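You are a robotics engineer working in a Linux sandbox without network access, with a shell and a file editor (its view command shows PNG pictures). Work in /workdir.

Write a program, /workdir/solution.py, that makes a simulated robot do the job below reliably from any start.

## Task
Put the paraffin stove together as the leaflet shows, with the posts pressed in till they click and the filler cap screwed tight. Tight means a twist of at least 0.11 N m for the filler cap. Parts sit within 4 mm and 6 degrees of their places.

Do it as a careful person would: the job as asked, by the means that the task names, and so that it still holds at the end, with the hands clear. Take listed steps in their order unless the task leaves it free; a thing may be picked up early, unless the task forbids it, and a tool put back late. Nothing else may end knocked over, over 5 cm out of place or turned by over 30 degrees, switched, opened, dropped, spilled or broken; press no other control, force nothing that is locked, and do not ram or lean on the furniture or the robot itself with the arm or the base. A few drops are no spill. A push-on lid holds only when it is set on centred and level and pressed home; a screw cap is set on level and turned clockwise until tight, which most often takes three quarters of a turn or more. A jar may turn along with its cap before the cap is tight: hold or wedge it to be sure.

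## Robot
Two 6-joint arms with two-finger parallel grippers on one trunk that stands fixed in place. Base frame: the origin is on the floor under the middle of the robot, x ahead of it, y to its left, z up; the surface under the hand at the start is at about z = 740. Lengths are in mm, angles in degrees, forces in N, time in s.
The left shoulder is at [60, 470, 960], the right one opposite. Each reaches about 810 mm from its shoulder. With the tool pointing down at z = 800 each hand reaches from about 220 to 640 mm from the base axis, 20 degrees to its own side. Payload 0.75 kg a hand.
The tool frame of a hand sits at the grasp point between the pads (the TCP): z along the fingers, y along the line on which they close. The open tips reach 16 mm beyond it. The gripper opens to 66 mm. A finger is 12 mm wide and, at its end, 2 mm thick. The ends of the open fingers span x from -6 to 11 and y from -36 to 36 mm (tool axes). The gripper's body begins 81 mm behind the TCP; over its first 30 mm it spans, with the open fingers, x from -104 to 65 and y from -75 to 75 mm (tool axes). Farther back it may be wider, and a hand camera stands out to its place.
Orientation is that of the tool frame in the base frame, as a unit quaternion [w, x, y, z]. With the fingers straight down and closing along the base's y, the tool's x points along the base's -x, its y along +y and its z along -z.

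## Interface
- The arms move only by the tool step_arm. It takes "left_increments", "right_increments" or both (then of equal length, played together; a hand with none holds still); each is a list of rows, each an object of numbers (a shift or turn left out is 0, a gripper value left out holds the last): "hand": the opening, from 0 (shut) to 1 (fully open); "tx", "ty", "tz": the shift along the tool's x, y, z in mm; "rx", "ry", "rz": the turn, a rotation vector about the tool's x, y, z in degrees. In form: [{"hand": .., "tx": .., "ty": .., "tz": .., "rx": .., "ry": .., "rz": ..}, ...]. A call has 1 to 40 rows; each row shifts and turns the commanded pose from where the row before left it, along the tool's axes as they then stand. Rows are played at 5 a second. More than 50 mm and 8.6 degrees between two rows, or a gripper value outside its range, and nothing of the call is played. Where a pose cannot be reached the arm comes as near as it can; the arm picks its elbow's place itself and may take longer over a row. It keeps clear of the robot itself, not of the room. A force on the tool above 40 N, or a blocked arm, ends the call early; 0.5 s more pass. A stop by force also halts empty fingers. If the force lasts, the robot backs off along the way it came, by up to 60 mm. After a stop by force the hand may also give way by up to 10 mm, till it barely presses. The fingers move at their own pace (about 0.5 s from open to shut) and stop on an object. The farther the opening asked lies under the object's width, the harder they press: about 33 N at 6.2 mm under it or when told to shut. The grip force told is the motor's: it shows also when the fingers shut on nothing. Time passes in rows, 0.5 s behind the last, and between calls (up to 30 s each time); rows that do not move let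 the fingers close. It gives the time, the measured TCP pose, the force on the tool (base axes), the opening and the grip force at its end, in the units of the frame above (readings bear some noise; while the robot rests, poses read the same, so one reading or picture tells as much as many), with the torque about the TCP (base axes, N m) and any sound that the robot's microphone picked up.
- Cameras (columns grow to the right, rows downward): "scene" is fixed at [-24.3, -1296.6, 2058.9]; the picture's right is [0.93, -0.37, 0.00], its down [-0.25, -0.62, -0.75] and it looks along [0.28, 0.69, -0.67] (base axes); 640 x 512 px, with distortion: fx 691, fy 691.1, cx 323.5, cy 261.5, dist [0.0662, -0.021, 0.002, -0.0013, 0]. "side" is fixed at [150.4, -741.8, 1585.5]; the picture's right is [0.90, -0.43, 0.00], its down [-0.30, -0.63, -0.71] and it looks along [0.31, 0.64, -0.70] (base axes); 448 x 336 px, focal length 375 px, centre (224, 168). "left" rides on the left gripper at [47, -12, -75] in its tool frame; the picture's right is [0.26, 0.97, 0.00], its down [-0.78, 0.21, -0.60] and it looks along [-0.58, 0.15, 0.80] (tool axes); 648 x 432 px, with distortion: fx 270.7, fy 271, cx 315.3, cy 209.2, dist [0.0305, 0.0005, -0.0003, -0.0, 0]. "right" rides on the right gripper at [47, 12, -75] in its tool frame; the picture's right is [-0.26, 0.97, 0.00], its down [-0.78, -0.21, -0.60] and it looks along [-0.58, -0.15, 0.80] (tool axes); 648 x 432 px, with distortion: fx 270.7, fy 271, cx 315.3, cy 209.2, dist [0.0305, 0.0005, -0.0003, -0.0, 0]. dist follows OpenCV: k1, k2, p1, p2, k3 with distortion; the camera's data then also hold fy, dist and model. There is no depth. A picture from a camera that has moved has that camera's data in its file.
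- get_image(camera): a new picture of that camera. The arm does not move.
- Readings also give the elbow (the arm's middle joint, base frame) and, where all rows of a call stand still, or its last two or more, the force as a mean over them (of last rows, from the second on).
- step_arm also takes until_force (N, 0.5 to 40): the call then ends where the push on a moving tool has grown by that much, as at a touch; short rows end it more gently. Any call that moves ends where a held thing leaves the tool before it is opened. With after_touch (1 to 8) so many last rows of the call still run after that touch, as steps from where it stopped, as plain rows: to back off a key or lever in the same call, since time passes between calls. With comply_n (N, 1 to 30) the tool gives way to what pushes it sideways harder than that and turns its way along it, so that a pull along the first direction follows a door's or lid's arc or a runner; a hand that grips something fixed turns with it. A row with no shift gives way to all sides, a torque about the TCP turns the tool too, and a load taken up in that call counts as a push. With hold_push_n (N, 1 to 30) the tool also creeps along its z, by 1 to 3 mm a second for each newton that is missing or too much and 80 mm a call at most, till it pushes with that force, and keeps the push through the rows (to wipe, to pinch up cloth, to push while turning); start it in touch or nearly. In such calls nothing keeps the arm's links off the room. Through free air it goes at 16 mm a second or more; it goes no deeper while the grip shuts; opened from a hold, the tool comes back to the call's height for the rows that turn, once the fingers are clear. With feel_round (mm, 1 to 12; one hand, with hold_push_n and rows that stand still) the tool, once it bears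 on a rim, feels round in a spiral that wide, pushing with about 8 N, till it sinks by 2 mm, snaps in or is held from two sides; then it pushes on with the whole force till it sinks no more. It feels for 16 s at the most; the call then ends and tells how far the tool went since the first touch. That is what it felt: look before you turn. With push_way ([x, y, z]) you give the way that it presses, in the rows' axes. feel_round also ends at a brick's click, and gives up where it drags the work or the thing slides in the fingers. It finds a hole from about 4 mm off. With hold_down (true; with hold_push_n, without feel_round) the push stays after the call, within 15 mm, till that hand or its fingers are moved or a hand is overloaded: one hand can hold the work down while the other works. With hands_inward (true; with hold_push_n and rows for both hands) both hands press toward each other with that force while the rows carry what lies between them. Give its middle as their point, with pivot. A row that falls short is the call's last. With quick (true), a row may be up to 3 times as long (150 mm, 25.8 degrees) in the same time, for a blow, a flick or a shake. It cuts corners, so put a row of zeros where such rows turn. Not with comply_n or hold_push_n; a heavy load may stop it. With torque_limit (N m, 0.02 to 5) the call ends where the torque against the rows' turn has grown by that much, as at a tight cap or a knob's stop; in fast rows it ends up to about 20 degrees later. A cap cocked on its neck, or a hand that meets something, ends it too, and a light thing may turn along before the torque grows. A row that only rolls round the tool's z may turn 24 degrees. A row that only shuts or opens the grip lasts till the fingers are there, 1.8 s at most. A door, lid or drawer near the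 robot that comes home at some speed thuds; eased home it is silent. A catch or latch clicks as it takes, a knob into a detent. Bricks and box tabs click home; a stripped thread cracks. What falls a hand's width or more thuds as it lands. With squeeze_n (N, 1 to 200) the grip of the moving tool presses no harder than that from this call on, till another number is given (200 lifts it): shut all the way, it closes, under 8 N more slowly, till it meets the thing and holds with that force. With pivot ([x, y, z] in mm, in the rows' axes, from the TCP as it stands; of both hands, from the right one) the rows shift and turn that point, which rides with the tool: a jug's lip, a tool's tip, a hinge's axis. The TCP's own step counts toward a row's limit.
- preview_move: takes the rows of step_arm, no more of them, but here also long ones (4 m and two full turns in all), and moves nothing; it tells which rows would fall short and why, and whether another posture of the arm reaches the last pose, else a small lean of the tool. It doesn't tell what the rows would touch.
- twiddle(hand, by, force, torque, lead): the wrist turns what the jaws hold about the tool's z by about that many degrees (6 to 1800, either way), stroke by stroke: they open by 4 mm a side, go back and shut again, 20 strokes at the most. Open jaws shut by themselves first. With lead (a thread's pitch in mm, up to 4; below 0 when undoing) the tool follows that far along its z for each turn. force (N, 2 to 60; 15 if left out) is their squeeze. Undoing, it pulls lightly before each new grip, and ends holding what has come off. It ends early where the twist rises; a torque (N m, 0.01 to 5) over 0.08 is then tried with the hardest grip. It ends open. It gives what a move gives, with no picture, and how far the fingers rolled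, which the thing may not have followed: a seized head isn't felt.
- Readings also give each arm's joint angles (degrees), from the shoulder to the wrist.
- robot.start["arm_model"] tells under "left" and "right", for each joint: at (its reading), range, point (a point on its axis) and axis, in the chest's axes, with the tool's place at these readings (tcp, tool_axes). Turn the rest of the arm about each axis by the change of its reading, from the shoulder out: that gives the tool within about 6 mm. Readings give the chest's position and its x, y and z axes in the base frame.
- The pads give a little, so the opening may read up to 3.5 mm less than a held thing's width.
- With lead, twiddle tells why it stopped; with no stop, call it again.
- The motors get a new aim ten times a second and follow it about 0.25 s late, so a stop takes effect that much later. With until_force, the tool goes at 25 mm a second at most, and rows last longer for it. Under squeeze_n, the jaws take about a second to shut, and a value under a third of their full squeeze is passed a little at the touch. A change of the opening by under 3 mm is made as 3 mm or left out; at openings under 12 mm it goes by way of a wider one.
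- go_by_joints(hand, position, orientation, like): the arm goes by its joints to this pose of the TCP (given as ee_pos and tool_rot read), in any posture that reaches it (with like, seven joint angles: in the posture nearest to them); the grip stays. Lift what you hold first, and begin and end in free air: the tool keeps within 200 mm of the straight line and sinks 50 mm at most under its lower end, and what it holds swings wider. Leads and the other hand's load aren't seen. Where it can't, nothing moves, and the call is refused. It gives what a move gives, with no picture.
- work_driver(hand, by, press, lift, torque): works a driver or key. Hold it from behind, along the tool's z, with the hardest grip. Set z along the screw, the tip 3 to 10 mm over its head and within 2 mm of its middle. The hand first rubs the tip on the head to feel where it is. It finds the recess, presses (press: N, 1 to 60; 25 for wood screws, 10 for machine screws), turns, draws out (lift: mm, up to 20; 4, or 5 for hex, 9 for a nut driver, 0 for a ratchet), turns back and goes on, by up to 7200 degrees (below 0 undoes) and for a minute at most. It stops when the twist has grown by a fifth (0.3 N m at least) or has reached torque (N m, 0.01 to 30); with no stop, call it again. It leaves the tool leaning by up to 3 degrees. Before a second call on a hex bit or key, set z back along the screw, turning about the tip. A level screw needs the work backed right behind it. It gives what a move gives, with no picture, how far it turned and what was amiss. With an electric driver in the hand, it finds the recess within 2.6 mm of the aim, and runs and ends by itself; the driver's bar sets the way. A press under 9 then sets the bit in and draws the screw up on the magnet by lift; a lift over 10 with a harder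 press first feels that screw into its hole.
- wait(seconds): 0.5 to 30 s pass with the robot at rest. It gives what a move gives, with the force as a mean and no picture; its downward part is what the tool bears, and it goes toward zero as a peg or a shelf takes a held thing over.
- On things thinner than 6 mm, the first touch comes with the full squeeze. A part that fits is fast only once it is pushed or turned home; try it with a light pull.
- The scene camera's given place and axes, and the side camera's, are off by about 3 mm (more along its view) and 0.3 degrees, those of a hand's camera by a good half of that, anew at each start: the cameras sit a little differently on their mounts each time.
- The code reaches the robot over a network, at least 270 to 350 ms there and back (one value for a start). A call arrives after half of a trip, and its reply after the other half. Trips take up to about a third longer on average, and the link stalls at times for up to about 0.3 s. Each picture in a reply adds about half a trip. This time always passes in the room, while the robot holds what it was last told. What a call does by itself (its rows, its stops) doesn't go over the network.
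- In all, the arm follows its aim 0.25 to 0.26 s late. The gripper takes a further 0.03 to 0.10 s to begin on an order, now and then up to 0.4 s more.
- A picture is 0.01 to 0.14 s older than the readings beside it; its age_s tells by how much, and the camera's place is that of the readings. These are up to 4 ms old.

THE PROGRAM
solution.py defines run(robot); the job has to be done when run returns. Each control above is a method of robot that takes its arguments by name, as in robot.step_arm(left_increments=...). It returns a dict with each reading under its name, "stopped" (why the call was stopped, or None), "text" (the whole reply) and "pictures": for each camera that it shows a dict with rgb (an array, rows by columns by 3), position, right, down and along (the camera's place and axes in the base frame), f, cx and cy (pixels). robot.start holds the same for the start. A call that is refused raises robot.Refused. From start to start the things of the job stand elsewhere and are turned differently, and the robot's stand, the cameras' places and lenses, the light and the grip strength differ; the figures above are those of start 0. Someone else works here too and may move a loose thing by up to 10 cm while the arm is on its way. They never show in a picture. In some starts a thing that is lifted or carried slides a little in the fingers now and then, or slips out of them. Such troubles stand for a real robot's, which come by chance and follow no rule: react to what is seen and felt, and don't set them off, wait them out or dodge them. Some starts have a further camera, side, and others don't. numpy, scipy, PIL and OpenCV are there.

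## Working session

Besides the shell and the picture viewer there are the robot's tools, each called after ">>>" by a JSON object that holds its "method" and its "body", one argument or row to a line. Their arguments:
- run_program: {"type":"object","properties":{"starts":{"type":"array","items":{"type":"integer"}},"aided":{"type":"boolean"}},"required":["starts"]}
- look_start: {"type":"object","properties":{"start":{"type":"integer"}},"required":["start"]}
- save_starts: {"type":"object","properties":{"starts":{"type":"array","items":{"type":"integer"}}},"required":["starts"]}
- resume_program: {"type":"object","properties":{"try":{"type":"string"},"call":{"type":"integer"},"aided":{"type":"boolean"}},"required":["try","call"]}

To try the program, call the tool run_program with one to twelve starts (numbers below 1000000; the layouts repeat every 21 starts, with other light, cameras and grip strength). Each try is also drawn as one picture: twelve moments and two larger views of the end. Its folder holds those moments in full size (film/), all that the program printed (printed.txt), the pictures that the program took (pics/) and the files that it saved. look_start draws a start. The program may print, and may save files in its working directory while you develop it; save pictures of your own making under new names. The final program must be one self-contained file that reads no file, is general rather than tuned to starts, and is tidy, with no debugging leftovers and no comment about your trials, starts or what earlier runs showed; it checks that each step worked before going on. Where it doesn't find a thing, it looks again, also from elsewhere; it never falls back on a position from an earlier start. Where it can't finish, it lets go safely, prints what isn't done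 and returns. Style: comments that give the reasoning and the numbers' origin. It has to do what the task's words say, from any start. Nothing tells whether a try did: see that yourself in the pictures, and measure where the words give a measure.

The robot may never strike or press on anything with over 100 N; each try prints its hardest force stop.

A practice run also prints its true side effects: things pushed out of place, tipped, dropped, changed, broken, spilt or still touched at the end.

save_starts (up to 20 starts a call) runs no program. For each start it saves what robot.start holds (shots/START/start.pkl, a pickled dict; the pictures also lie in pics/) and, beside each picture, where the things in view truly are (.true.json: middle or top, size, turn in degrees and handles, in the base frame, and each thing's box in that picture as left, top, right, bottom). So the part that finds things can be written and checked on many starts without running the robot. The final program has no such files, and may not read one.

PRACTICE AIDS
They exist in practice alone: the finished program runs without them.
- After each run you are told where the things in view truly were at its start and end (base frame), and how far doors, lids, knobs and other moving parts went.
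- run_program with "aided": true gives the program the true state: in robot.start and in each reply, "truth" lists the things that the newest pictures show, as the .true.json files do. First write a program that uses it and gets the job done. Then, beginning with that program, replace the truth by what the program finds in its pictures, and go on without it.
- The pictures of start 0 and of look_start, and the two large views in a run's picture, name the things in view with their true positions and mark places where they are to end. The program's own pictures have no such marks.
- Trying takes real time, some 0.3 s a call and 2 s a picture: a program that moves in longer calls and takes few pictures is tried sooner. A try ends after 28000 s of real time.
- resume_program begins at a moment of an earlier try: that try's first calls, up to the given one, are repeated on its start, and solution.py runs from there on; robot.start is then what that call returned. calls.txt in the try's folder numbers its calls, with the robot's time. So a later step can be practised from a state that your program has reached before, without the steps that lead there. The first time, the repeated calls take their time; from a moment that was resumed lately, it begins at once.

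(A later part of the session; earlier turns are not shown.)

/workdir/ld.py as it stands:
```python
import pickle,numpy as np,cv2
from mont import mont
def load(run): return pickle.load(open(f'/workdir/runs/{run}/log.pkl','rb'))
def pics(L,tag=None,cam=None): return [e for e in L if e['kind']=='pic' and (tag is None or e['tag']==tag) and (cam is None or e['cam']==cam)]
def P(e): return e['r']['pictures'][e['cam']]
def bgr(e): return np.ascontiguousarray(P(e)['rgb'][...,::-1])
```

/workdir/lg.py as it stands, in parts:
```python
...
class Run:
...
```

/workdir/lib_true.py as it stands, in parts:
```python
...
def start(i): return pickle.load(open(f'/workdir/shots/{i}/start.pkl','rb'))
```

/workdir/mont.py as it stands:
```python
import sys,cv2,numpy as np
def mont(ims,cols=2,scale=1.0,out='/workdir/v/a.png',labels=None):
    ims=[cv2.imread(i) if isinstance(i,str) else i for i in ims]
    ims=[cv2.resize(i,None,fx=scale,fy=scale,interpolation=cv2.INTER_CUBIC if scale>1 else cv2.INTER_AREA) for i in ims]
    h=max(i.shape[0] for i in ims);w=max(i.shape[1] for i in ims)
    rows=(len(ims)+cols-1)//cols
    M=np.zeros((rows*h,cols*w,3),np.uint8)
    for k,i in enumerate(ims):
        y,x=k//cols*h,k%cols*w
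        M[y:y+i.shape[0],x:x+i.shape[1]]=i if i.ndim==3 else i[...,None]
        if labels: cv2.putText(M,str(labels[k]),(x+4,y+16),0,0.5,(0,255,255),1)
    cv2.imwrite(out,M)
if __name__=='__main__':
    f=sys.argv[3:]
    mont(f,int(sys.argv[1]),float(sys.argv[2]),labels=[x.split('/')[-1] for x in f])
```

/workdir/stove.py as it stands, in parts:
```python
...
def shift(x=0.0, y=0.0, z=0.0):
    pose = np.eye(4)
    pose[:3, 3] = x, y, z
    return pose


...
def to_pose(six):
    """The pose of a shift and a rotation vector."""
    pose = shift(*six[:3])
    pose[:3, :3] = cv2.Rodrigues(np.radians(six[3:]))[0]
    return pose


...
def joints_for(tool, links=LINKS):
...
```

```bash
cd /workdir && cat src/e_vision.py src/f_bench.py; cat harness.py lg.py; cat solution.py
```

```text
# ---------------------------------------------------------------- seeing

# Each material's looks, taken from pictures of it: mean and spread of log brightness, of log
# red/green and of log green/blue, all against the table in the same picture.
LOOKS = {
    TABLE: ((-0.15, 0, 0), (0.28, 0.03, 0.04)),
    GREEN: ((-0.65, -0.55, 0.08), (0.4, 0.19, 0.08)),
    BLACK: ((-1.1, -0.05, -0.13), (0.27, 0.05, 0.08)),
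    BRASS: ((-0.45, 0.12, 0.52), (0.35, 0.07, 0.17)),
    RED: ((-0.75, 0.95, -0.15), (0.4, 0.2, 0.12)),
    WHITE: ((0.14, -0.06, -0.13), (0.2, 0.03, 0.045)),
    WOOD: ((-0.7, 0.25, 0.08), (0.25, 0.05, 0.05)),
    SHINY: ((-0.8, 0, 0.1), (0.42, 0.25, 0.3)),
    RIM: ((-0.1, -0.08, -0.1), (0.2, 0.04, 0.05)),
    MESH: ((-0.5, -0.02, -0.01), (0.28, 0.07, 0.06)),
}
# A finger (x, distance from its pad, z in the tool frame) and the gripper's body with the camera.
FINGER = np.array([(-3, 0, 16.5), (8.5, 0, 16.5), (8.5, 3, 16.5), (-3, 3, 16.5),
                   (-30, 0, -55), (24, 0, -55), (24, 34, -55), (-30, 34, -55)])
CARRIER = np.array([(x, y, z) for x in (-30, 24) for y in (14, 52) for z in (-36, -70)])
BODY = np.array([(x, y, z) for x in (-104, 75) for y in (-75, 75) for z in (-55, -200)])


def sample(image, pixels):
    pixels = np.asarray(pixels, np.float32)
    return cv2.remap(image, pixels.reshape(len(pixels), -1, 2), None, cv2.INTER_LINEAR,
                     borderMode=cv2.BORDER_REPLICATE).reshape(pixels.shape[:-1] + image.shape[2:])


def camera_pose(picture):
    pose = shift(*picture['position'])
    pose[:3, :3] = Rotation.from_matrix(np.c_[picture['right'], picture['down'], picture['along']]).as_matrix()
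    return pose


class View:
    """A hand camera's picture, with what is needed to compare shapes with it."""

    def __init__(self, picture, arm, other):
        self.arm, self.q = arm, arm.q
        self.focal = np.array([picture['f'], picture.get('fy', picture['f'])])
        self.centre = np.array([picture['cx'], picture['cy']])
        self.distortion = np.array(picture.get('dist', np.zeros(5)), float)
        self.image = cv2.GaussianBlur(picture['rgb'].astype(np.float32), (0, 0), 0.5)
        self.free = np.zeros(self.image.shape[:2], np.float32)
        self.free[2:-2, 2:-2] = 1
        for hand in (arm, other):
            for side in (-1, 1):
                for corners in (FINGER, CARRIER):
                    self.hide(hand.pose(), (corners + (0, hand.opening / 2, 0)) * (1, side, 1))
        self.hide(other.pose(), BODY)
        self.free = cv2.erode(self.free, np.ones((5, 5)))

        red, green, blue = cv2.split(np.log(self.image + 10))
        light = (red + green + blue) / 3
        self.colour = np.dstack([light, red - green, green - blue])
        # The tan table is the yardstick for exposure and colour cast.
        tan = (np.abs(red - green - 0.15) < 0.15) & (np.abs(green - blue - 0.27) < 0.17) & (light > 4.4) & (self.free > 0)
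        table = np.median(self.colour[tan], axis=0) if tan.sum() > 500 else (5.1, 0.15, 0.27)
        self.colour -= np.float32(table)
        self.maps = {}

    def hide(self, pose, corners):
        """Blank out a convex body."""
        corners = apply(inv(self.pose()) @ pose, corners)
        points = (corners[:, None, None] + (corners[:, None] - corners[:, None, None])
                  * np.linspace(0, 1, 12)[:, None]).reshape(-1, 3)
        points = points[points[:, 2] > 0.35 * norm(points, axis=1)]
        if len(points):
            cv2.fillConvexPoly(self.free, cv2.convexHull(np.int32(self.project(points).round())), 0)

    def pose(self, x=None):
        x = self.arm.belief.x if x is None else x
        return self.arm.pose(x, self.q) @ self.arm.mount @ to_pose(x[self.arm.mount_errors])

    def project(self, points):
        flat = points[..., :2] / np.maximum(points[..., 2:], 1)
        x, y = flat[..., 0], flat[..., 1]
        k1, k2, p1, p2, k3 = self.distortion
        r = np.minimum(x * x + y * y, 3)
        grow = 1 + r * (k1 + r * (k2 + r * k3))
        return np.stack([x * grow + 2 * p1 * x * y + p2 * (r + 2 * x * x),
                         y * grow + 2 * p2 * x * y + p1 * (r + 2 * y * y)], -1) * self.focal + self.centre

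    def likeness(self, material):
        """For each pixel, from 0 to 1, how well it could show this material."""
        if material not in self.maps:
            mean, spread = np.float32(LOOKS[material])
            off = np.square((self.colour - mean) / spread).sum(2)
            self.maps[material] = 1 / (1 + np.square(off / 7))
        return self.maps[material]

    def distinct(self, material):
        """Where this material shows and the table does not. Perforated steel mirrors the table, and
        is told from it by its holes: brightness that changes in every direction."""
        if material not in (MESH, RIM):
            return self.likeness(material) * (1 - self.likeness(TABLE)) * self.free
        down, right = np.gradient(self.colour[..., 0])
        a, b, c = (cv2.GaussianBlur(part, (0, 0), 2.5) for part in (right * right, down * down, right * down))
        grain = np.sqrt(np.maximum((a + b) / 2 - np.hypot((a - b) / 2, c), 0))
        return np.clip((grain - 0.01) / 0.02, 0, 1) * self.likeness(MESH) * self.free


class Edges:
    """The edge points that a shape shows at a pose in the camera's frame, among other things."""

    def __init__(self, view, shape, pose, others=(), step=3.0, masked=True):
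        eye = inv(pose)[:3, 3]
        points, tangents = shape.outline(eye, step * norm(eye - shape.middle) / view.focal[0])
        seen = apply(pose, points)
        pixels = view.project(seen)
        keep = ((sample(view.free, pixels) > 0.99) | (not masked)) & (seen[:, 2] > 20)
        self.share = keep.mean()
        points, seen, pixels, tangents = points[keep], seen[keep], pixels[keep], tangents[keep] @ pose[:3, :3].T
        distance = norm(seen, axis=1)
        across = np.cross(seen, tangents)
        across /= norm(across, axis=1)[:, None] + 1e-9
        # One ray a little to either side tells what the edge parts, and whether it is hidden.
        rays = np.vstack([seen / distance[:, None] + side * 0.6 / view.focal[0] * across for side in (-1, 1)])
        depth, material = shape.cast(eye, rays @ pose[:3, :3])
        own = np.isfinite(depth)
        for other, other_pose in others:
            other_depth, other_material = other.cast(inv(other_pose)[:3, 3], rays @ other_pose[:3, :3])
            nearer = other_depth < depth
            depth[nearer], material[nearer], own[nearer] = other_depth[nearer], other_material[nearer], False
        behind = np.minimum(depth.reshape(2, -1) - distance, 99)
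        material, own = material.reshape(2, -1), own.reshape(2, -1)
        # A ray that grazes a round side enters it well before the outline's own point.
        graze = np.where(behind.max(0) > 4, 2 + np.sqrt(shape.radius * distance / view.focal[0] * 1.5), 3)
        keep = ((behind.min(0) > -graze) & ((np.abs(behind) < graze) & own).any(0)
                & ((material[0] != material[1]) | (behind.max(0) > 6)))
        along = view.project(seen + 0.1 * tangents) - pixels
        normals = np.c_[-along[:, 1], along[:, 0]] / (norm(along, axis=1)[:, None] + 1e-9)
        normals *= np.sign(((view.project(seen + across) - pixels) * normals).sum(1))[:, None]
        # The nearer side comes first, and normals point away from it.
        flip = np.where(material[0] != material[1], np.where(np.abs(behind[0] - behind[1]) > 4, behind[1] < behind[0],
                                                             material[1] < material[0]), behind[1] < behind[0])
        self.points, self.pixels = points[keep], pixels[keep]
        self.normals = np.where(flip[:, None], -normals, normals)[keep]
        self.material = np.where(flip, material[::-1], material)[:, keep]
        self.own = np.where(flip, own[::-1], own)[:, keep]

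    def slopes(self, view, pose):
        """How many pixels each point moves along its normal for a small change of the pose."""
        moved = [view.project(apply(pose @ to_pose(1e-2 * unit), self.points)) for unit in np.eye(6)]
        return (((np.array(moved) - self.pixels) * self.normals).sum(2) * 1e2).T

    def candidates(self, view, reach):
        """The six likeliest edges along each normal: how far off they lie, and their worth (0 to 1)."""
        steps = np.arange(-reach - 2, reach + 2.1, 0.5)
        line = self.pixels[:, None] + steps[:, None] * self.normals[:, None]
        beside = 1.2 * self.normals[:, None, ::-1] * (1, -1)
        colour = sum(sample(view.image, line + k * beside) for k in (-1, 0, 1)) / 3
        jump = norm(colour[:, 5:-1] - colour[:, 1:-5], axis=2)
        before, here, after = jump[:, :-2], jump[:, 1:-1], jump[:, 2:]
        contrast = here / (colour[:, 4:-4].mean(2) + 40)
        worth = contrast ** 2 / (contrast ** 2 + 0.12 ** 2) * (here > before) * (here >= after)
        for side, part in enumerate((slice(1, -7), slice(7, -1))):
            for material in np.unique(self.material[side]):
                rows = self.material[side] == material
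                like = sample(view.likeness(material), line[rows, part])
                # What lies behind a body is less certain than the body itself.
                worth[rows] *= np.where(self.own[side, rows, None], 0.1 + 0.9 * like, 0.5 + 0.5 * like)
        worth *= sample(view.free, line[:, 4:-4]) > 0.5
        offsets = steps[4:-4] + 0.25 * np.clip((before - after) / np.minimum(before - 2 * here + after, -1e-6), -1, 1)
        best = np.argsort(-worth * (1 - 0.3 * np.abs(offsets) / reach), axis=1)[:, :6]
        return np.take_along_axis(offsets, best, 1), np.take_along_axis(worth, best, 1)


def match(view, shape, pose, prior, others, guess=None):
    """Fit a shape's edges to the picture, near a pose with this covariance. Gives a score from 0 to 1,
    the change of the pose and the information that the edges hold on it."""
    random = np.random.default_rng(0)
    change = np.zeros(6) if guess is None else guess
    stiffness, score, information = inv(prior), 0.0, np.zeros((6, 6))
    for again in range(4):
        now = pose @ to_pose(change)
        edges = Edges(view, shape, now, others)
        if len(edges.points) < 12:
            return 0.0, change, np.zeros((6, 6))
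        # Steps are taken in the frame of the pose as it now stands; this turns them into changes.
        into = np.array([to_six(to_pose(change) @ to_pose(1e-2 * unit)) - change for unit in np.eye(6)]).T * 1e2
        slopes = edges.slopes(view, now) @ inv(into)
        # Search widely by drawing poses, but no farther than the edges' slopes hold (about 7 pixels).
        cov = inv(stiffness + slopes.T @ slopes / len(slopes) / (7.0, 3.0, 1.5, 1.5)[again] ** 2)
        spread = np.sqrt(np.einsum('ij,jk,ik->i', slopes, cov, slopes))
        offsets, worth = edges.candidates(view, int(np.clip(3 * np.percentile(spread, 90), 4, 24)))
        step, few = np.zeros(6), slice(None, None, 1 + len(slopes) // 250)
        while True:
            width = np.sqrt(np.trace(slopes @ cov @ slopes.T) / len(slopes))
            if width < 0.7:
                break
            draws = np.vstack([step, step + random.standard_normal((500, 6)) @ np.linalg.cholesky(cov).T])
            miss = np.float32(draws @ slopes[few].T)[:, :, None] - np.float32(offsets[few])
            fit = (np.float32(worth[few]) / (1 + np.square(miss / np.float32(0.6 + 0.4 * width)))).max(2).mean(1)
            merit = 100 * fit - 0.5 * (((change + draws) @ stiffness) * (change + draws)).sum(1)
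            best = draws[np.argsort(-merit)[:20]]
            step, cov = best[:5].mean(0), 0.5 * np.cov(best.T) + 0.2 * cov
        # Least squares on the nearest edges. Blur makes each kind of edge lie a little off; that
        # offset is fitted along and left out again.
        kinds = np.unique(edges.material[0] * 16 + edges.material[1], return_inverse=True)[1]
        full = np.c_[slopes, np.eye(kinds.max() + 1)[kinds]]
        step = np.r_[step, np.zeros(kinds.max() + 1)]
        held = np.eye(len(step)) / 0.35 ** 2
        held[:6, :6] = stiffness
        for width in (1.2, 0.9, 0.7, 0.6, 0.6):
            miss = offsets - (full @ step)[:, None]
            weights = worth / (1 + (miss / width) ** 2) ** 2
            pick = np.arange(len(full)), weights.argmax(1)
            # Neighbouring points err alike, so that many count for no more than 100 of 0.5 pixels each.
            weight = weights[pick] * min(1, 100 / len(full)) / 0.5 ** 2
            normal = full.T * weight @ full + held
            step += np.linalg.solve(normal, full.T @ (weight * miss[pick]) - held @ (step + np.pad(change, (0, len(step) - 6))))
        change = change + step[:6]
        score = (worth / (1 + (offsets - (full @ step)[:, None]) ** 2)).max(1).mean()
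        information = inv(inv(normal)[:6, :6]) - stiffness
        if np.sqrt(np.mean((slopes @ step[:6]) ** 2)) < 0.8:
            break
    return score, change, information


def best_turn(view, shape, pose, period):
    """The pose turned about its own axis to where the most edges meet."""
    def merit(angle):
        edges = Edges(view, shape, pose @ turn('z', angle))
        if not len(edges.points):
            return 0
        offsets, worth = edges.candidates(view, 3)
        return ((worth / (1 + (offsets / 1.5) ** 2)).max(1) - 0.2).sum()

    return pose @ turn('z', max(np.arange(0, period, 2.5), key=merit))


def search(view, shape, floor, reach):
    """Likely poses of a shape that stands on a plane (in the camera's frame), within reach of its
    origin, best first. This goes by colour alone: the body's just inside its edges, not so outside."""
    maps = np.zeros((len(LOOKS),) + view.free.shape, np.float32)
    for material in {piece[0] for piece in shape.lathes + shape.boxes} - {SHINY}:
        maps[material] = cv2.GaussianBlur(view.distinct(material), (0, 0), 1.5)
    anything = maps.max(0) > 0.5
    height, width = view.free.shape
    cell = 70.0
    fine = np.linspace(-0.45, 0.45, 10) * cell
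    moves = np.array([(a, b, 0) for a in fine for b in fine])
    cells = np.arange(-round(reach / cell), round(reach / cell) + 1) * cell
    found = []
    for x, y in ((x, y) for x in cells for y in cells if np.hypot(x, y) < reach + cell / 2):
        here = floor @ shift(x, y)
        middle = apply(here, shape.middle)
        size = view.focal[0] * (shape.bound + cell / 2) / max(middle[2], 1)
        (left, top), (right, bottom) = np.int32([view.project(middle) - size, view.project(middle) + size]).clip(0)
        if middle[2] < 60 or norm(middle) > 600 or anything[top:bottom, left:right].sum() < 60:
            continue
        for yaw in range(0, 180, 12) if shape.boxes else (0,):
            pose = here @ turn('z', yaw)
            edges = Edges(view, shape, pose, step=9, masked=False)
            telling = (edges.material[0] != edges.material[1]) & (edges.material[0] != SHINY) & (edges.material[1] != MESH)
            if telling.sum() < 6:
                continue
            pixels = view.project(apply(pose, edges.points[telling]) + (moves @ floor[:3, :3].T)[:, None])
            like = []
            for side in (-2.5, 5):
                u, v = np.int32(pixels + side * edges.normals[telling] + 0.5).transpose(2, 0, 1)
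                u, v = u.clip(0, width - 1), v.clip(0, height - 1)
                like.append(maps[edges.material[0, telling], v, u])
            shown = view.free[v, u]
            merit = ((like[0] - like[1]) * shown).sum(1) / (shown.sum(1) + 0.3 * telling.sum() + 1)
            found.append((merit.max(), here @ shift(*moves[merit.argmax()]) @ turn('z', yaw)))
    return sorted(found, key=lambda entry: -entry[0])
# ---------------------------------------------------------------- the bench: looking and getting about

TABLE_HEIGHT = 740.0
STANDING = np.array([10, 10, 0.3, 0.1, 0.1, 10])


class Bench:
    """Both arms and all things, with the means to find things and to keep clear of them."""

    def __init__(self, robot):
        self.robot, self.belief = robot, Belief()
        self.left, self.right = (Arm(robot, self.belief, name) for name in ('left', 'right'))
        self.table = Thing(self.belief, 'table')
        self.table.put(None, shift(z=TABLE_HEIGHT), (0, 0, 2, 0.1, 0.1, 0))
        self.things = []
        self.tank = self.new('tank', TANK, 360)

    def new(self, name, shape, period=0):
        self.things.append(Thing(self.belief, name, shape, period))
        return self.things[-1]

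    def known(self, but=()):
        return [thing for thing in self.things if thing.parent and thing not in but]

    def other(self, arm):
        return self.right if arm is self.left else self.left

    def photo(self, arm):
        picture = self.robot.get_image(camera=arm.name)['pictures'][arm.name]
        arm.read_camera(camera_pose(picture))
        return View(picture, arm, self.other(arm))

    def compare(self, view, thing, guess=None):
        """Match a thing near where it is believed to be: the score, and what Belief.learn takes."""
        index = view.arm.depends() | set(view.arm.mount_errors) | thing.depends()
        pose, slopes, prior = self.belief.linearise(lambda x: inv(view.pose(x)) @ thing.pose(x), index)
        prior = prior + np.diag([0.1, 0.1, 0.1, 0.03, 0.03, 0.03]) ** 2
        others = [(other.shape, inv(view.pose()) @ other.pose()) for other in self.known([thing])]
        score, change, information = match(view, thing.shape, pose, prior, others,
                                           None if guess is None else to_six(inv(pose) @ guess))
        return score, (slopes, prior, change, information)

    def track(self, view, thing, need=0.3, guess=None):
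        score, lesson = self.compare(view, thing, guess)
        if score >= need:
            self.belief.learn(*lesson)
        return score >= need

    def spot(self, view, thing, around, reach, spread=1.0):
        """Search the table round a place. Gives the score and the pose (camera frame) of the best find."""
        floor = inv(view.pose()) @ self.table.pose() @ shift(around[0], around[1])
        core = thing.shape.core()
        others = [(other.shape, inv(view.pose()) @ other.pose()) for other in self.known([thing])]
        prior = np.diag([8, 8, 1.5 * spread, 0.4 * spread, 0.4 * spread, 8]) ** 2
        best = 0.0, None
        for merit, pose in search(view, core, floor, reach)[:4]:
            if merit < 0.15:
                break
            score, change, _ = match(view, core, pose, prior, others)
            if score > best[0]:
                best = score, pose @ to_pose(change)
        return best

    def stand(self, view, thing, pose, spread=1.0):
        """Believe that a thing stands on the table about where it was spotted."""
        if thing.period:
            pose = best_turn(view, thing.shape, pose, thing.period)
        on_table = inv(self.table.pose()) @ view.pose() @ pose
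        thing.put(self.table, shift(*on_table[:2, 3]) @ turn('z', bearing(on_table[:, 0])), STANDING * (spread, spread, 1, 1, 1, 1))
        return self.track(view, thing, guess=pose)

    # -- calibration

    def viewpoint(self, arm, target, heading, lean, distance, roll=0.0, row=14.0):
        """A tool pose whose camera has the target so far ahead, so many degrees in from the tool's z:
        between and before the fingers."""
        pose = pointing((0, 0, 0), heading, lean, roll)
        ray = np.array([-np.sin(np.radians(row)), 0.07 * arm.side, np.cos(np.radians(row))])
        return shift(*(target - apply(pose, arm.mount[:3, 3] + distance * ray / norm(ray)))) @ pose

    def sight_tank(self, view):
        """While an arm's errors are still large, the tank is searched for round where it should show."""
        score, pose = self.spot(view, self.tank, self.tank.pose()[:2, 3], 120, spread=8)
        if score < 0.3:
            return None
        believed = inv(pose) @ inv(view.pose()) @ self.tank.pose()
        pose = pose @ turn('z', bearing(believed[:, 0]))
        return pose if self.track(view, self.tank, guess=pose) else None

    def refit(self, sightings):
        """The first fits were linearised far from the truth, so they are done again from here."""
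        self.tank.put(self.table, self.tank.relative(), STANDING)
        self.belief.fade(self.table.index, (0, 0, 2, 0.1, 0.1, 0))
        for arm in (self.left, self.right):
            offsets = self.belief.x[arm.errors[:6]]
            self.belief.fade(arm.errors, ARM_SIGMAS)
            self.belief.fade(arm.mount_errors, MOUNT_SIGMAS)
            self.belief.x[arm.errors[:6]] = offsets
        for view, pose in sightings:
            self.belief.fade(view.arm.slack, SLACK_SIGMAS)
            self.track(view, self.tank, guess=pose)
        for arm in (self.left, self.right):
            self.belief.fade(arm.slack, SLACK_SIGMAS)

    def home(self, arm):
        place = (330, 340 * arm.side, 1040)
        return pointing(place, arm.heading(place), 15)

    def calibrate(self):
        """Learn each arm's errors from views of the tank in many postures, high ones first."""
        for arm in sorted((self.left, self.right), key=lambda arm: abs(arm.reading[1, 3])):
            arm.jump(self.home(arm))
        sightings = []
        for arm in (self.left, self.right):
            for place in ((480, 0), (480, 200 * arm.side), (330, 100 * arm.side), (620, 100 * arm.side)):
                if self.tank.parent:
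                    break
                arm.move(self.viewpoint(arm, np.r_[place, TABLE_HEIGHT + 90], arm.heading(place), 20, 320, row=20))
                view = self.photo(arm)
                score, pose = self.spot(view, self.tank, place, 350, spread=8)
                if score > 0.3 and self.stand(view, self.tank, pose, spread=6):
                    sightings.append((view, inv(view.pose()) @ self.tank.pose()))
                else:
                    self.tank.parent = None
            if not self.tank.parent:
                raise Trouble('the tank was not found')
            for swing, lean, roll, distance in ((5, 25, 0, 310), (20, 12, 40, 280), (-20, 12, -40, 280), (-22, 42, 30, 240),
                                                (22, 42, -30, 240), (0, 48, 0, 210), (0, 25, 0, 210)):
                target = apply(self.tank.pose(), (0, 0, DECK))
                poses = (self.viewpoint(arm, target, arm.heading(target) + swing, lean + more, distance, roll, 18) for more in range(0, 25, 4))
                pose = next(filter(arm.can_reach, poses), None)
                if pose is not None:
                    arm.move(pose)
                    view = self.photo(arm)
                    pose = self.sight_tank(view)
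                    sightings += [] if pose is None else [(view, pose)]
            arm.move(self.home(arm))
            if sum(view.arm is arm for view, _ in sightings) < 3:
                raise Trouble(f'the {arm.name} camera did not see the tank often enough')
        self.refit(sightings)
# dev only: logs calls and fits
import pickle,time,os,traceback,numpy as np
import stove as S
np.set_printoptions(precision=2,suppress=True,linewidth=200)
class Proxy:
    def __init__(s,robot):
        s._r=robot; s.start=robot.start; s.Refused=robot.Refused; s.log=[('start',{},s.strip(robot.start))]; s.npic=0; s.fits=[]; s.t=0; s.truth=robot.start.get('truth')
    def strip(s,r):
        r=dict(r)
        if r.get('pictures'): r['pictures']={k:{a:b for a,b in v.items() if a!='rgb'} for k,v in r['pictures'].items()}
        return r
    def __getattr__(s,n):
        f=getattr(s._r,n)
        def call(**kw):
            r=f(**kw); s.log.append((n,kw,s.strip(r))); s.t=r.get('t',s.t)
            if n=='get_image': s.npic+=1; s.truth=r.get('truth',s.truth)
            extra=[l for l in r['text'].split('\n') if l and not any(l.startswith(k) for k in ('t:','left_','right_','chest','left joints','right joints'))] if n!='get_image' else []
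            if r.get('stopped') or extra: print(f'  [{len(s.log)-1}] !!',n,r['stopped'],extra)
            return r
        return call
def hook(px):
    m0=S.match; ph0=S.Bench.photo
    def photo(self,arm):
        v=ph0(self,arm); v.n=px.npic; v.call=len(px.log)-1; return v
    S.Bench.photo=photo
    c0=S.Bench.compare
    def compare(self,view,thing,guess=None):
        sc,l=c0(self,view,thing,guess); C=S.inv(view.pose())
        px.fits.append(dict(n=view.n,call=view.call,arm=view.arm.name,name=thing.name,shape=thing.shape,pose=C@thing.pose(),prior=l[1],change=l[2],info=l[3],score=sc,others=[(o.shape,C@o.pose()) for o in self.known([thing])],free=np.packbits(view.free>0),cam=view.pose(),guess=guess))
        return sc,l
    S.Bench.compare=compare
def go(robot,f):
    px=Proxy(robot); hook(px); t=time.time()
    try: f(px)
    except S.Trouble as e: print('TROUBLE',e)
    except Exception: traceback.print_exc()
    finally:
        pickle.dump(dict(log=px.log,fits=px.fits),open('log.pkl','wb')); print('real %.0fs cpu %.0fs calls %d'%(time.time()-t,time.process_time(),len(px.log)))
import pickle,glob,cv2,numpy as np,stove as S
from mont import mont
np.set_printoptions(precision=2,suppress=True,linewidth=200)
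def rundir(r): return sorted(glob.glob(f'/workdir/runs/{r}*'))[0]
class Run:
    def __init__(s,r):
        s.d=rundir(r); D=pickle.load(open(s.d+'/log.pkl','rb')); s.log=D['log']; s.fits=D['fits']; s.D=D
        s.pc=[e for e in s.log if e[0]=='get_image']; f=sorted(glob.glob(s.d+'/pics/*.png')); s.files=f[len(f)-len(s.pc):]
    def bgr(s,n): return cv2.imread(s.files[n-1])
    def picture(s,n):
        e=s.pc[n-1]; p=dict(e[2]['pictures'][e[1]['camera']]); p['rgb']=s.bgr(n)[...,::-1].copy(); return p
    def view(s,n,free=None):
        class A:
            q=None; opening=66; belief=S.Belief(); mount=np.eye(4); mount_errors=belief.add(np.zeros(6))
            def pose(s,x=None,q=None): return S.shift(0,0,0)
        h=S.View.hide; S.View.hide=lambda *a:None; v=S.View(s.picture(n),A(),A()); S.View.hide=h
        if free is not None: v.free=np.unpackbits(free).reshape(v.free.shape).astype(np.float32)
        return v
    def show(s,f,size=420,pose=None,prior=True,full=False,draw=True):
        v=s.view(f['n'],f['free']); T=f['pose']@S.to_pose(f['change']) if pose is None else pose
        E=S.Edges(v,f['shape'],T,f['others']); E0=S.Edges(v,f['shape'],f['pose'],f['others'])
        uv=np.vstack([E.pixels,E0.pixels]) 
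        if not len(uv) or full: uv=np.array([[0,0],[648,432.]])
        c=(uv.max(0)+uv.min(0))/2; hw=max((uv.max(0)-uv.min(0)).max()/2*(1 if full else 1.1)+(0 if full else 8),35)
        k=size/2/hw; M=np.array([[k,0,size/2-k*c[0]],[0,k,size/2-k*c[1]]]); im=cv2.warpAffine(s.bgr(f['n']),M,(size,size),flags=cv2.INTER_CUBIC)
        for e,col in ([(E0,(255,255,0))] if prior else [])+[(E,(255,0,255))]:
            for u in (e.pixels@M[:,:2].T+M[:,2]) if draw else (): cv2.circle(im,(int(u[0]*16),int(u[1]*16)),13,col,-1,cv2.LINE_AA,4)
        cv2.putText(im,f"{f['n']} {f['arm'][0]} {f['name']} {f['score']:.2f}",(4,14),0,.5,(0,255,255),1); return im
import sys; sys.path.insert(0,'/workdir')
from harness import *
from stove import *
def f(robot):
    B=Bench(robot); B.calibrate()
    print([round(x['score'],2) for x in robot.fits]); print(to_six(B.tank.pose()))
    L,R=B.left,B.right; out=[]
    for roll,w in ((0,66),(0,10),(90,10),(180,10)):
        R.move(pointing((440,-90,1000),40,0,roll*-.85),width=w)
        for head,lean in ((-55,65),(-40,50)) if roll==0 else ((-55,65),):
            L.move(B.viewpoint(L,np.array([440,-90,1070]),head,lean,300,row=28)); v=B.photo(L); out.append((v.n,inv(v.pose())@R.pose(),R.opening))
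    pickle.dump(out,open('hand.pkl','wb'))
    R.move(B.home(R))
    for k in range(6):
        T=pointing(np.array([500,40,930])+np.random.default_rng(k).uniform(-30,30,3),-45,42); L.move(shift(z=25)@T); o=[to_six(inv(shift(z=25)@T)@L.pose())]
        for j in range(3): L.move(T,speed=20); o.append(to_six(inv(T)@L.pose()))
        robot.wait(seconds=3); L.read(robot.wait(seconds=.5)); o.append(to_six(inv(T)@L.pose()))
        print([f'{norm(e[:3]):.1f}/{norm(e[3:]):.2f}' for e in o])
    print(L.drag)
def run(robot): go(robot,f)
```

View /workdir/start0/pics/000_side.png

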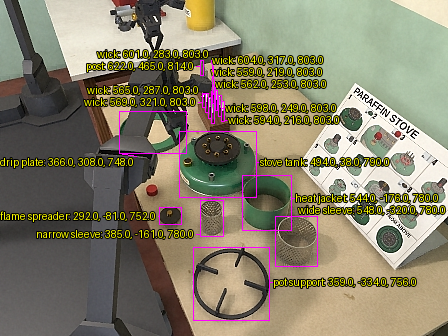

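```bash
cd /workdir && ls runs v pics | head -100; cat mont.py; cat t25.py
```

```text
pics:

runs:
003_start2
004_start0
005_start0
006_start0
006_start1
007_start1
008_start1
009_start0
009_start3
009_start7
010_start0
010_start3
010_start7
011_start0
012_start0

v:
a.png
b.png
fr.pkl
m1.png
m2.png
m3.png
pnp.pkl
pnp2.pkl
views.pkl
import sys,cv2,numpy as np
def mont(ims,cols=2,scale=1.0,out='/workdir/v/a.png',labels=None):
    ims=[cv2.imread(i) if isinstance(i,str) else i for i in ims]
    ims=[cv2.resize(i,None,fx=scale,fy=scale,interpolation=cv2.INTER_CUBIC if scale>1 else cv2.INTER_AREA) for i in ims]
    h=max(i.shape[0] for i in ims);w=max(i.shape[1] for i in ims)
    rows=(len(ims)+cols-1)//cols
    M=np.zeros((rows*h,cols*w,3),np.uint8)
    for k,i in enumerate(ims):
        y,x=k//cols*h,k%cols*w
        M[y:y+i.shape[0],x:x+i.shape[1]]=i if i.ndim==3 else i[...,None]
        if labels: cv2.putText(M,str(labels[k]),(x+4,y+16),0,0.5,(0,255,255),1)
    cv2.imwrite(out,M)
if __name__=='__main__':
    f=sys.argv[3:]
    mont(f,int(sys.argv[1]),float(sys.argv[2]),labels=[x.split('/')[-1] for x in f])
import stove as S,numpy as np,time,sys
from ld import *
np.set_printoptions(precision=2,suppress=True,linewidth=200)
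class FR: pass
for run in ('009_start0','009_start3','009_start7'):
    L=load(run); r=FR(); r.start=L[0]['r']; B=S.Bench(r); tr={t['name']:t for t in r.start['truth']}
    def view(e):
        arm=B.left if e['cam']=='left' else B.right
        for a in(B.left,B.right): a.read(e['state'])
        r.get_image=lambda camera:e['r']; return B.photo(arm)
    E={h:pics(L,'tank',h) for h in('left','right')}; sight=[]; t=time.time()
    for e in E['left'][::4][:6]+E['right'][::4][:6]:
        v=view(e)
        if not B.tank.parent:
            sc,p=B.spot(v,B.tank,(500,0),400,8); print('first',sc,B.stand(v,B.tank,p,6),S.to_six(B.tank.pose())); p=S.inv(v.pose())@B.tank.pose()
        else: p=B.sight_tank(v)
        if p is None: print('miss'); continue
        sight.append((v,p))
    print(S.to_six(B.tank.pose()),time.time()-t); B.refit(sight); print(S.to_six(B.tank.pose()),tr['stove tank']['centre'],tr['stove tank']['yaw']+90)
    for a in(B.left,B.right): print(B.belief.x[a.errors],B.belief.x[a.mount_errors])
    out=[]
    for e in E['left'][1::4]+E['right'][1::4]:
        sc,l=B.compare(view(e),B.tank); out.append([sc,*l[2]])
    print('test',np.min(out,0)[0],np.sqrt(np.mean(np.square(out),0)))
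    th={'drip plate':B.new('p',S.PLATE,120),'wicks':B.new('w',S.rack_shape(S.WICK_RACK,S.wick_pieces,S.WICK_HOLES)),'post':B.new('po',S.rack_shape(S.POST_RACK,S.post_pieces,S.POST_HOLES)),'heat jacket':B.new('j',S.JACKET),'wide sleeve':B.new('ws',S.WIDE),'narrow sleeve':B.new('n',S.NARROW),'flame spreader':B.new('s',S.SPREADER),'pot support':B.new('su',S.SUPPORT,90)}
    for n,T in th.items():
        v=view(pics(L,n)[0]); t=time.time(); sc,p=B.spot(v,T,(480,0),600); ok=p is not None and B.stand(v,T,p)
        tt=tr.get(n,tr['wick']); c=np.mean([w['centre'] for w in r.start['truth'] if w['name']=='wick'],0) if n=='wicks' else tt['centre']
        print(n,'%.2f'%sc,ok,ok and S.to_six(T.pose())[[0,1,2,5]],np.array(c)[:2],tt['yaw']+90,'%.1fs'%(time.time()-t))
```

```bash
cd /workdir && cat > t28.py <<'E'
from lg import *
R=Run('012'); L=R.log
from scipy.spatial.transform import Rotation as Ro
def rd(r,n='left'):
    w,x,y,z=r[n+'_tool_rot']; T=S.shift(*r[n+'_ee_pos']); T[:3,:3]=Ro.from_quat([x,y,z,w]).as_matrix(); return T
base=S.shift(60,470,960.2)
# commanded pose by summing rows
cmd=None
for i,(n,kw,r) in enumerate(L):
    if n=='go_by_joints' and kw['hand']=='left':
        w,x,y,z=kw['orientation']; cmd=S.shift(*kw['position']); cmd[:3,:3]=Ro.from_quat([x,y,z,w]).as_matrix()
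    if n=='step_arm' and 'left_increments' in kw:
        qs=[]
        for row in kw['left_increments']:
            cmd=cmd@S.to_pose(np.array([row.get(k,0) for k in('tx','ty','tz','rx','ry','rz')])); qs.append(S.joints_for(S.inv(base)@cmd))
        q=S.joints_for(S.inv(base)@rd(r))
        if i>len(L)-26: print(i,len(qs),'q',q,'| q-cmd',q-qs[-1],'| hold-cmd',qs[-2]-qs[-1])
    elif i>len(L)-26: print(i,n,'q',S.joints_for(S.inv(base)@rd(r)))
E
python3 t28.py; sed -n 1,30p runs/012_start0/printed.txt
```

```text
59 wait q [-40.24  39.03  78.08  -9.92  22.2    4.81]
60 7 q [-44.92  37.36  67.38  -3.21  34.38  -4.95] | q-cmd [ 0.    1.22  0.63 -0.04  0.01 -0.19] | hold-cmd [-0.17 -1.29 -0.47  0.29  0.15 -0.4 ]
61 6 q [-44.76  39.    69.82  -2.77  30.72  -4.83] | q-cmd [0.14 1.33 0.51 0.05 0.33 0.19] | hold-cmd [ 0.16  1.27  0.46  0.34 -0.16 -0.41]
62 4 q [-44.82  39.01  69.94  -2.83  30.6   -5.08] | q-cmd [ 0.12  1.35  0.58 -0.06  0.31  0.12] | hold-cmd [-0.15  0.33  0.48  0.35 -0.19 -0.46]
63 4 q [-44.8   39.03  69.85  -2.94  30.24  -5.05] | q-cmd [ 0.15  1.37  0.5  -0.25  0.01  0.21] | hold-cmd [-0.12 -0.16 -0.02  0.37 -0.21 -0.49]
64 wait q [-44.82  38.98  69.89  -2.79  30.32  -5.05]
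65 wait q [-44.83  39.    69.8   -2.78  30.39  -5.08]
66 5 q [-46.11  36.81  68.7   -1.02  33.63  -7.6 ] | q-cmd [ 0.1   1.44  0.32  0.19 -0.04 -0.24] | hold-cmd [-0.16 -1.26 -0.48  0.41  0.18 -0.51]
67 5 q [-46.06  38.42  71.3   -1.05  29.88  -7.55] | q-cmd [ 0.13  1.6   0.31 -0.16  0.14  0.15] | hold-cmd [ 0.07  1.28  0.45  0.38 -0.2  -0.47]
68 4 q [-46.12  38.4   71.34  -0.5   29.98  -8.13] | q-cmd [ 0.09  1.66  0.29  0.31  0.27 -0.35] | hold-cmd [-0.08 -1.25  0.46  0.41 -0.21 -0.5 ]
69 4 q [-46.13  38.29  71.43  -1.34  29.83  -7.14] | q-cmd [ 0.07  1.62  0.35 -0.4   0.18  0.51] | hold-cmd [ 0.08 -1.28  0.47 -0.37 -0.23  0.46]
70 wait q [-46.1   38.2   71.5   -1.48  29.7   -7.02]
71 wait q [-46.1   38.22  71.44  -1.48  29.75  -7.02]
72 6 q [-40.47  41.24  59.12  -7.73  39.06   2.27] | q-cmd [0.08 1.57 0.3  0.05 0.27 0.15] | hold-cmd [ 0.16  1.32 -0.47 -0.31  0.23  0.38]
73 5 q [-40.43  42.48  62.25  -8.54  34.94   3.04] | q-cmd [ 0.11  1.63  0.47 -0.34  0.25  0.45] | hold-cmd [ 0.07  1.33  0.46 -0.33 -0.22  0.39]
74 4 q [-40.47  42.49  61.82  -7.89  35.09   2.57] | q-cmd [0.07 1.64 0.1  0.21 0.42 0.07] | hold-cmd [-0.04 -0.34 -0.44  0.3  -0.21 -0.37]
75 4 q [-40.44  42.41  62.14  -8.49  34.71   2.93] | q-cmd [ 0.09  1.57  0.3  -0.23  0.12  0.34] | hold-cmd [ 0.09 -0.56  0.41 -0.25 -0.25  0.34]
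76 wait q [-40.45  42.36  62.27  -8.4   34.64   2.72]
77 wait q [-40.44  42.35  62.3   -8.41  34.63   2.74]
78 4 q [-39.63  38.86  68.78  -9.49  31.74   4.36] | q-cmd [-0.02  1.39  0.55  0.2  -0.06 -0.27] | hold-cmd [ 0.16 -1.3   0.41 -0.23 -0.23  0.32]
79 5 q [-39.51  40.77  70.63 -10.65  28.47   6.  ] | q-cmd [ 0.07  1.57  0.29 -0.15  0.41  0.38] | hold-cmd [ 0.17  1.28  0.37 -0.27 -0.19  0.39]
80 4 q [-39.49  40.71  70.8  -10.6   27.92   5.42] | q-cmd [ 0.09  1.54  0.44 -0.15 -0.02 -0.08] | hold-cmd [-0.07 -1.27  0.38  0.25 -0.22 -0.36]
81 4 q [-39.6   40.7   70.57 -10.71  28.34   6.11] | q-cmd [-0.01  1.52  0.26 -0.29  0.29  0.49] | hold-cmd [-0.13  0.02 -0.36  0.26  0.19  0.32]
82 wait q [-39.54  40.66  70.64 -11.02  28.29   6.4 ]
83 wait q [-39.6   40.66  70.62 -10.65  28.3    5.96]
[np.float64(0.46), np.float64(0.45), np.float64(0.43), np.float64(0.47), np.float64(0.34), np.float64(0.45), np.float64(0.42), np.float64(0.51), np.float64(0.5), np.float64(0.5), np.float64(0.48), np.float64(0.45), np.float64(0.45), np.float64(0.46), np.float64(0.45), np.float64(0.43), np.float64(0.47), np.float64(0.34), np.float64(0.45), np.float64(0.42), np.float64(0.51), np.float64(0.5), np.float64(0.5), np.float64(0.48), np.float64(0.45), np.float64(0.46)]
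[499.97  39.45 739.95  -0.03   0.06  -4.42]
['4.6/0.68', '0.9/0.28', '0.5/0.16', '1.1/0.30', '1.0/0.30']
['0.5/0.29', '1.3/0.28', '1.8/0.30', '0.3/0.24', '1.3/0.36']
['2.7/0.42', '1.0/0.28', '0.6/0.17', '1.3/0.31', '1.5/0.22']
['1.8/0.35', '1.5/0.17', '1.7/0.30', '1.5/0.35', '1.2/0.37']
['1.2/0.14', '1.3/0.22', '1.6/0.23', '1.0/0.25', '0.6/0.28']
['0.7/0.28', '1.0/0.34', '0.5/0.41', '1.3/0.33', '1.3/0.23']
[[ 0.02  0.21 -0.42 -0.16  0.49  0.35]
 [-0.05 -0.09  0.05 -0.16  0.03 -0.08]]
real 133s cpu 6s calls 84
```

```bash
cd /workdir && python3 - <<'E'
import pickle,numpy as np
s=pickle.load(open('shots/0/start.pkl','rb')) if __import__('os').path.exists('shots/0/start.pkl') else None
print([ (j['range']) for j in s['arm_model']['left']['joints']] if 'joints' in s['arm_model']['left'] else s['arm_model']['left'])
E
head -5 runs/012_start0/calls.txt; ls runs/012_start0; ls shots
```

```text
{'at': [20.69, 3.54, 0.0, 87.84, -0.05, 89.23, 20.55], 'range': [[-175.0, 175.0], [-104.0, 70.0], [0.0, 0.0], [2.0, 178.0], [-175.0, 175.0], [-105.0, 126.0], [-175.0, 175.0]], 'point': [[60.0, 470.0, -48.0], [60.0, 470.0, 0.0], [60.0, 470.0, 0.0], [132.9, 442.5, 295.8], [320.0, 371.8, 290.9], [413.5, 336.5, 288.5], [412.5, 337.0, 183.8]], 'axis': [[0.0, 0.0, -1.0], [0.3534, 0.9355, 0.0], [0.0, 0.0, 0.0], [0.3534, 0.9355, 0.0], [-0.9352, 0.3533, 0.0241], [0.3534, 0.9355, 0.0009], [0.0097, -0.0046, 0.9999]], 'slides': [False, False, False, False, False, False, False], 'tcp': [411.6, 337.4, 88.8], 'tool_axes': [[-1.0, 0.0016, 0.0089], [0.0017, 1.0, 0.0046], [-0.0089, 0.0046, -1.0]]}
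1 2.4 s go_by_joints
2 4.0 s go_by_joints
3 8.1 s step_arm
4 8.5 s get_image
5 12.7 s step_arm
calls.txt
film
film.png
hand.pkl
log.pkl
pics
printed.txt
solution.py
0
1
10
11
12
13
14
15
16
17
18
19
2
20
21
22
23
24
25
26
27
28
29
3
30
31
32
33
34
35
36
37
38
39
4
5
6
7
8
9
```

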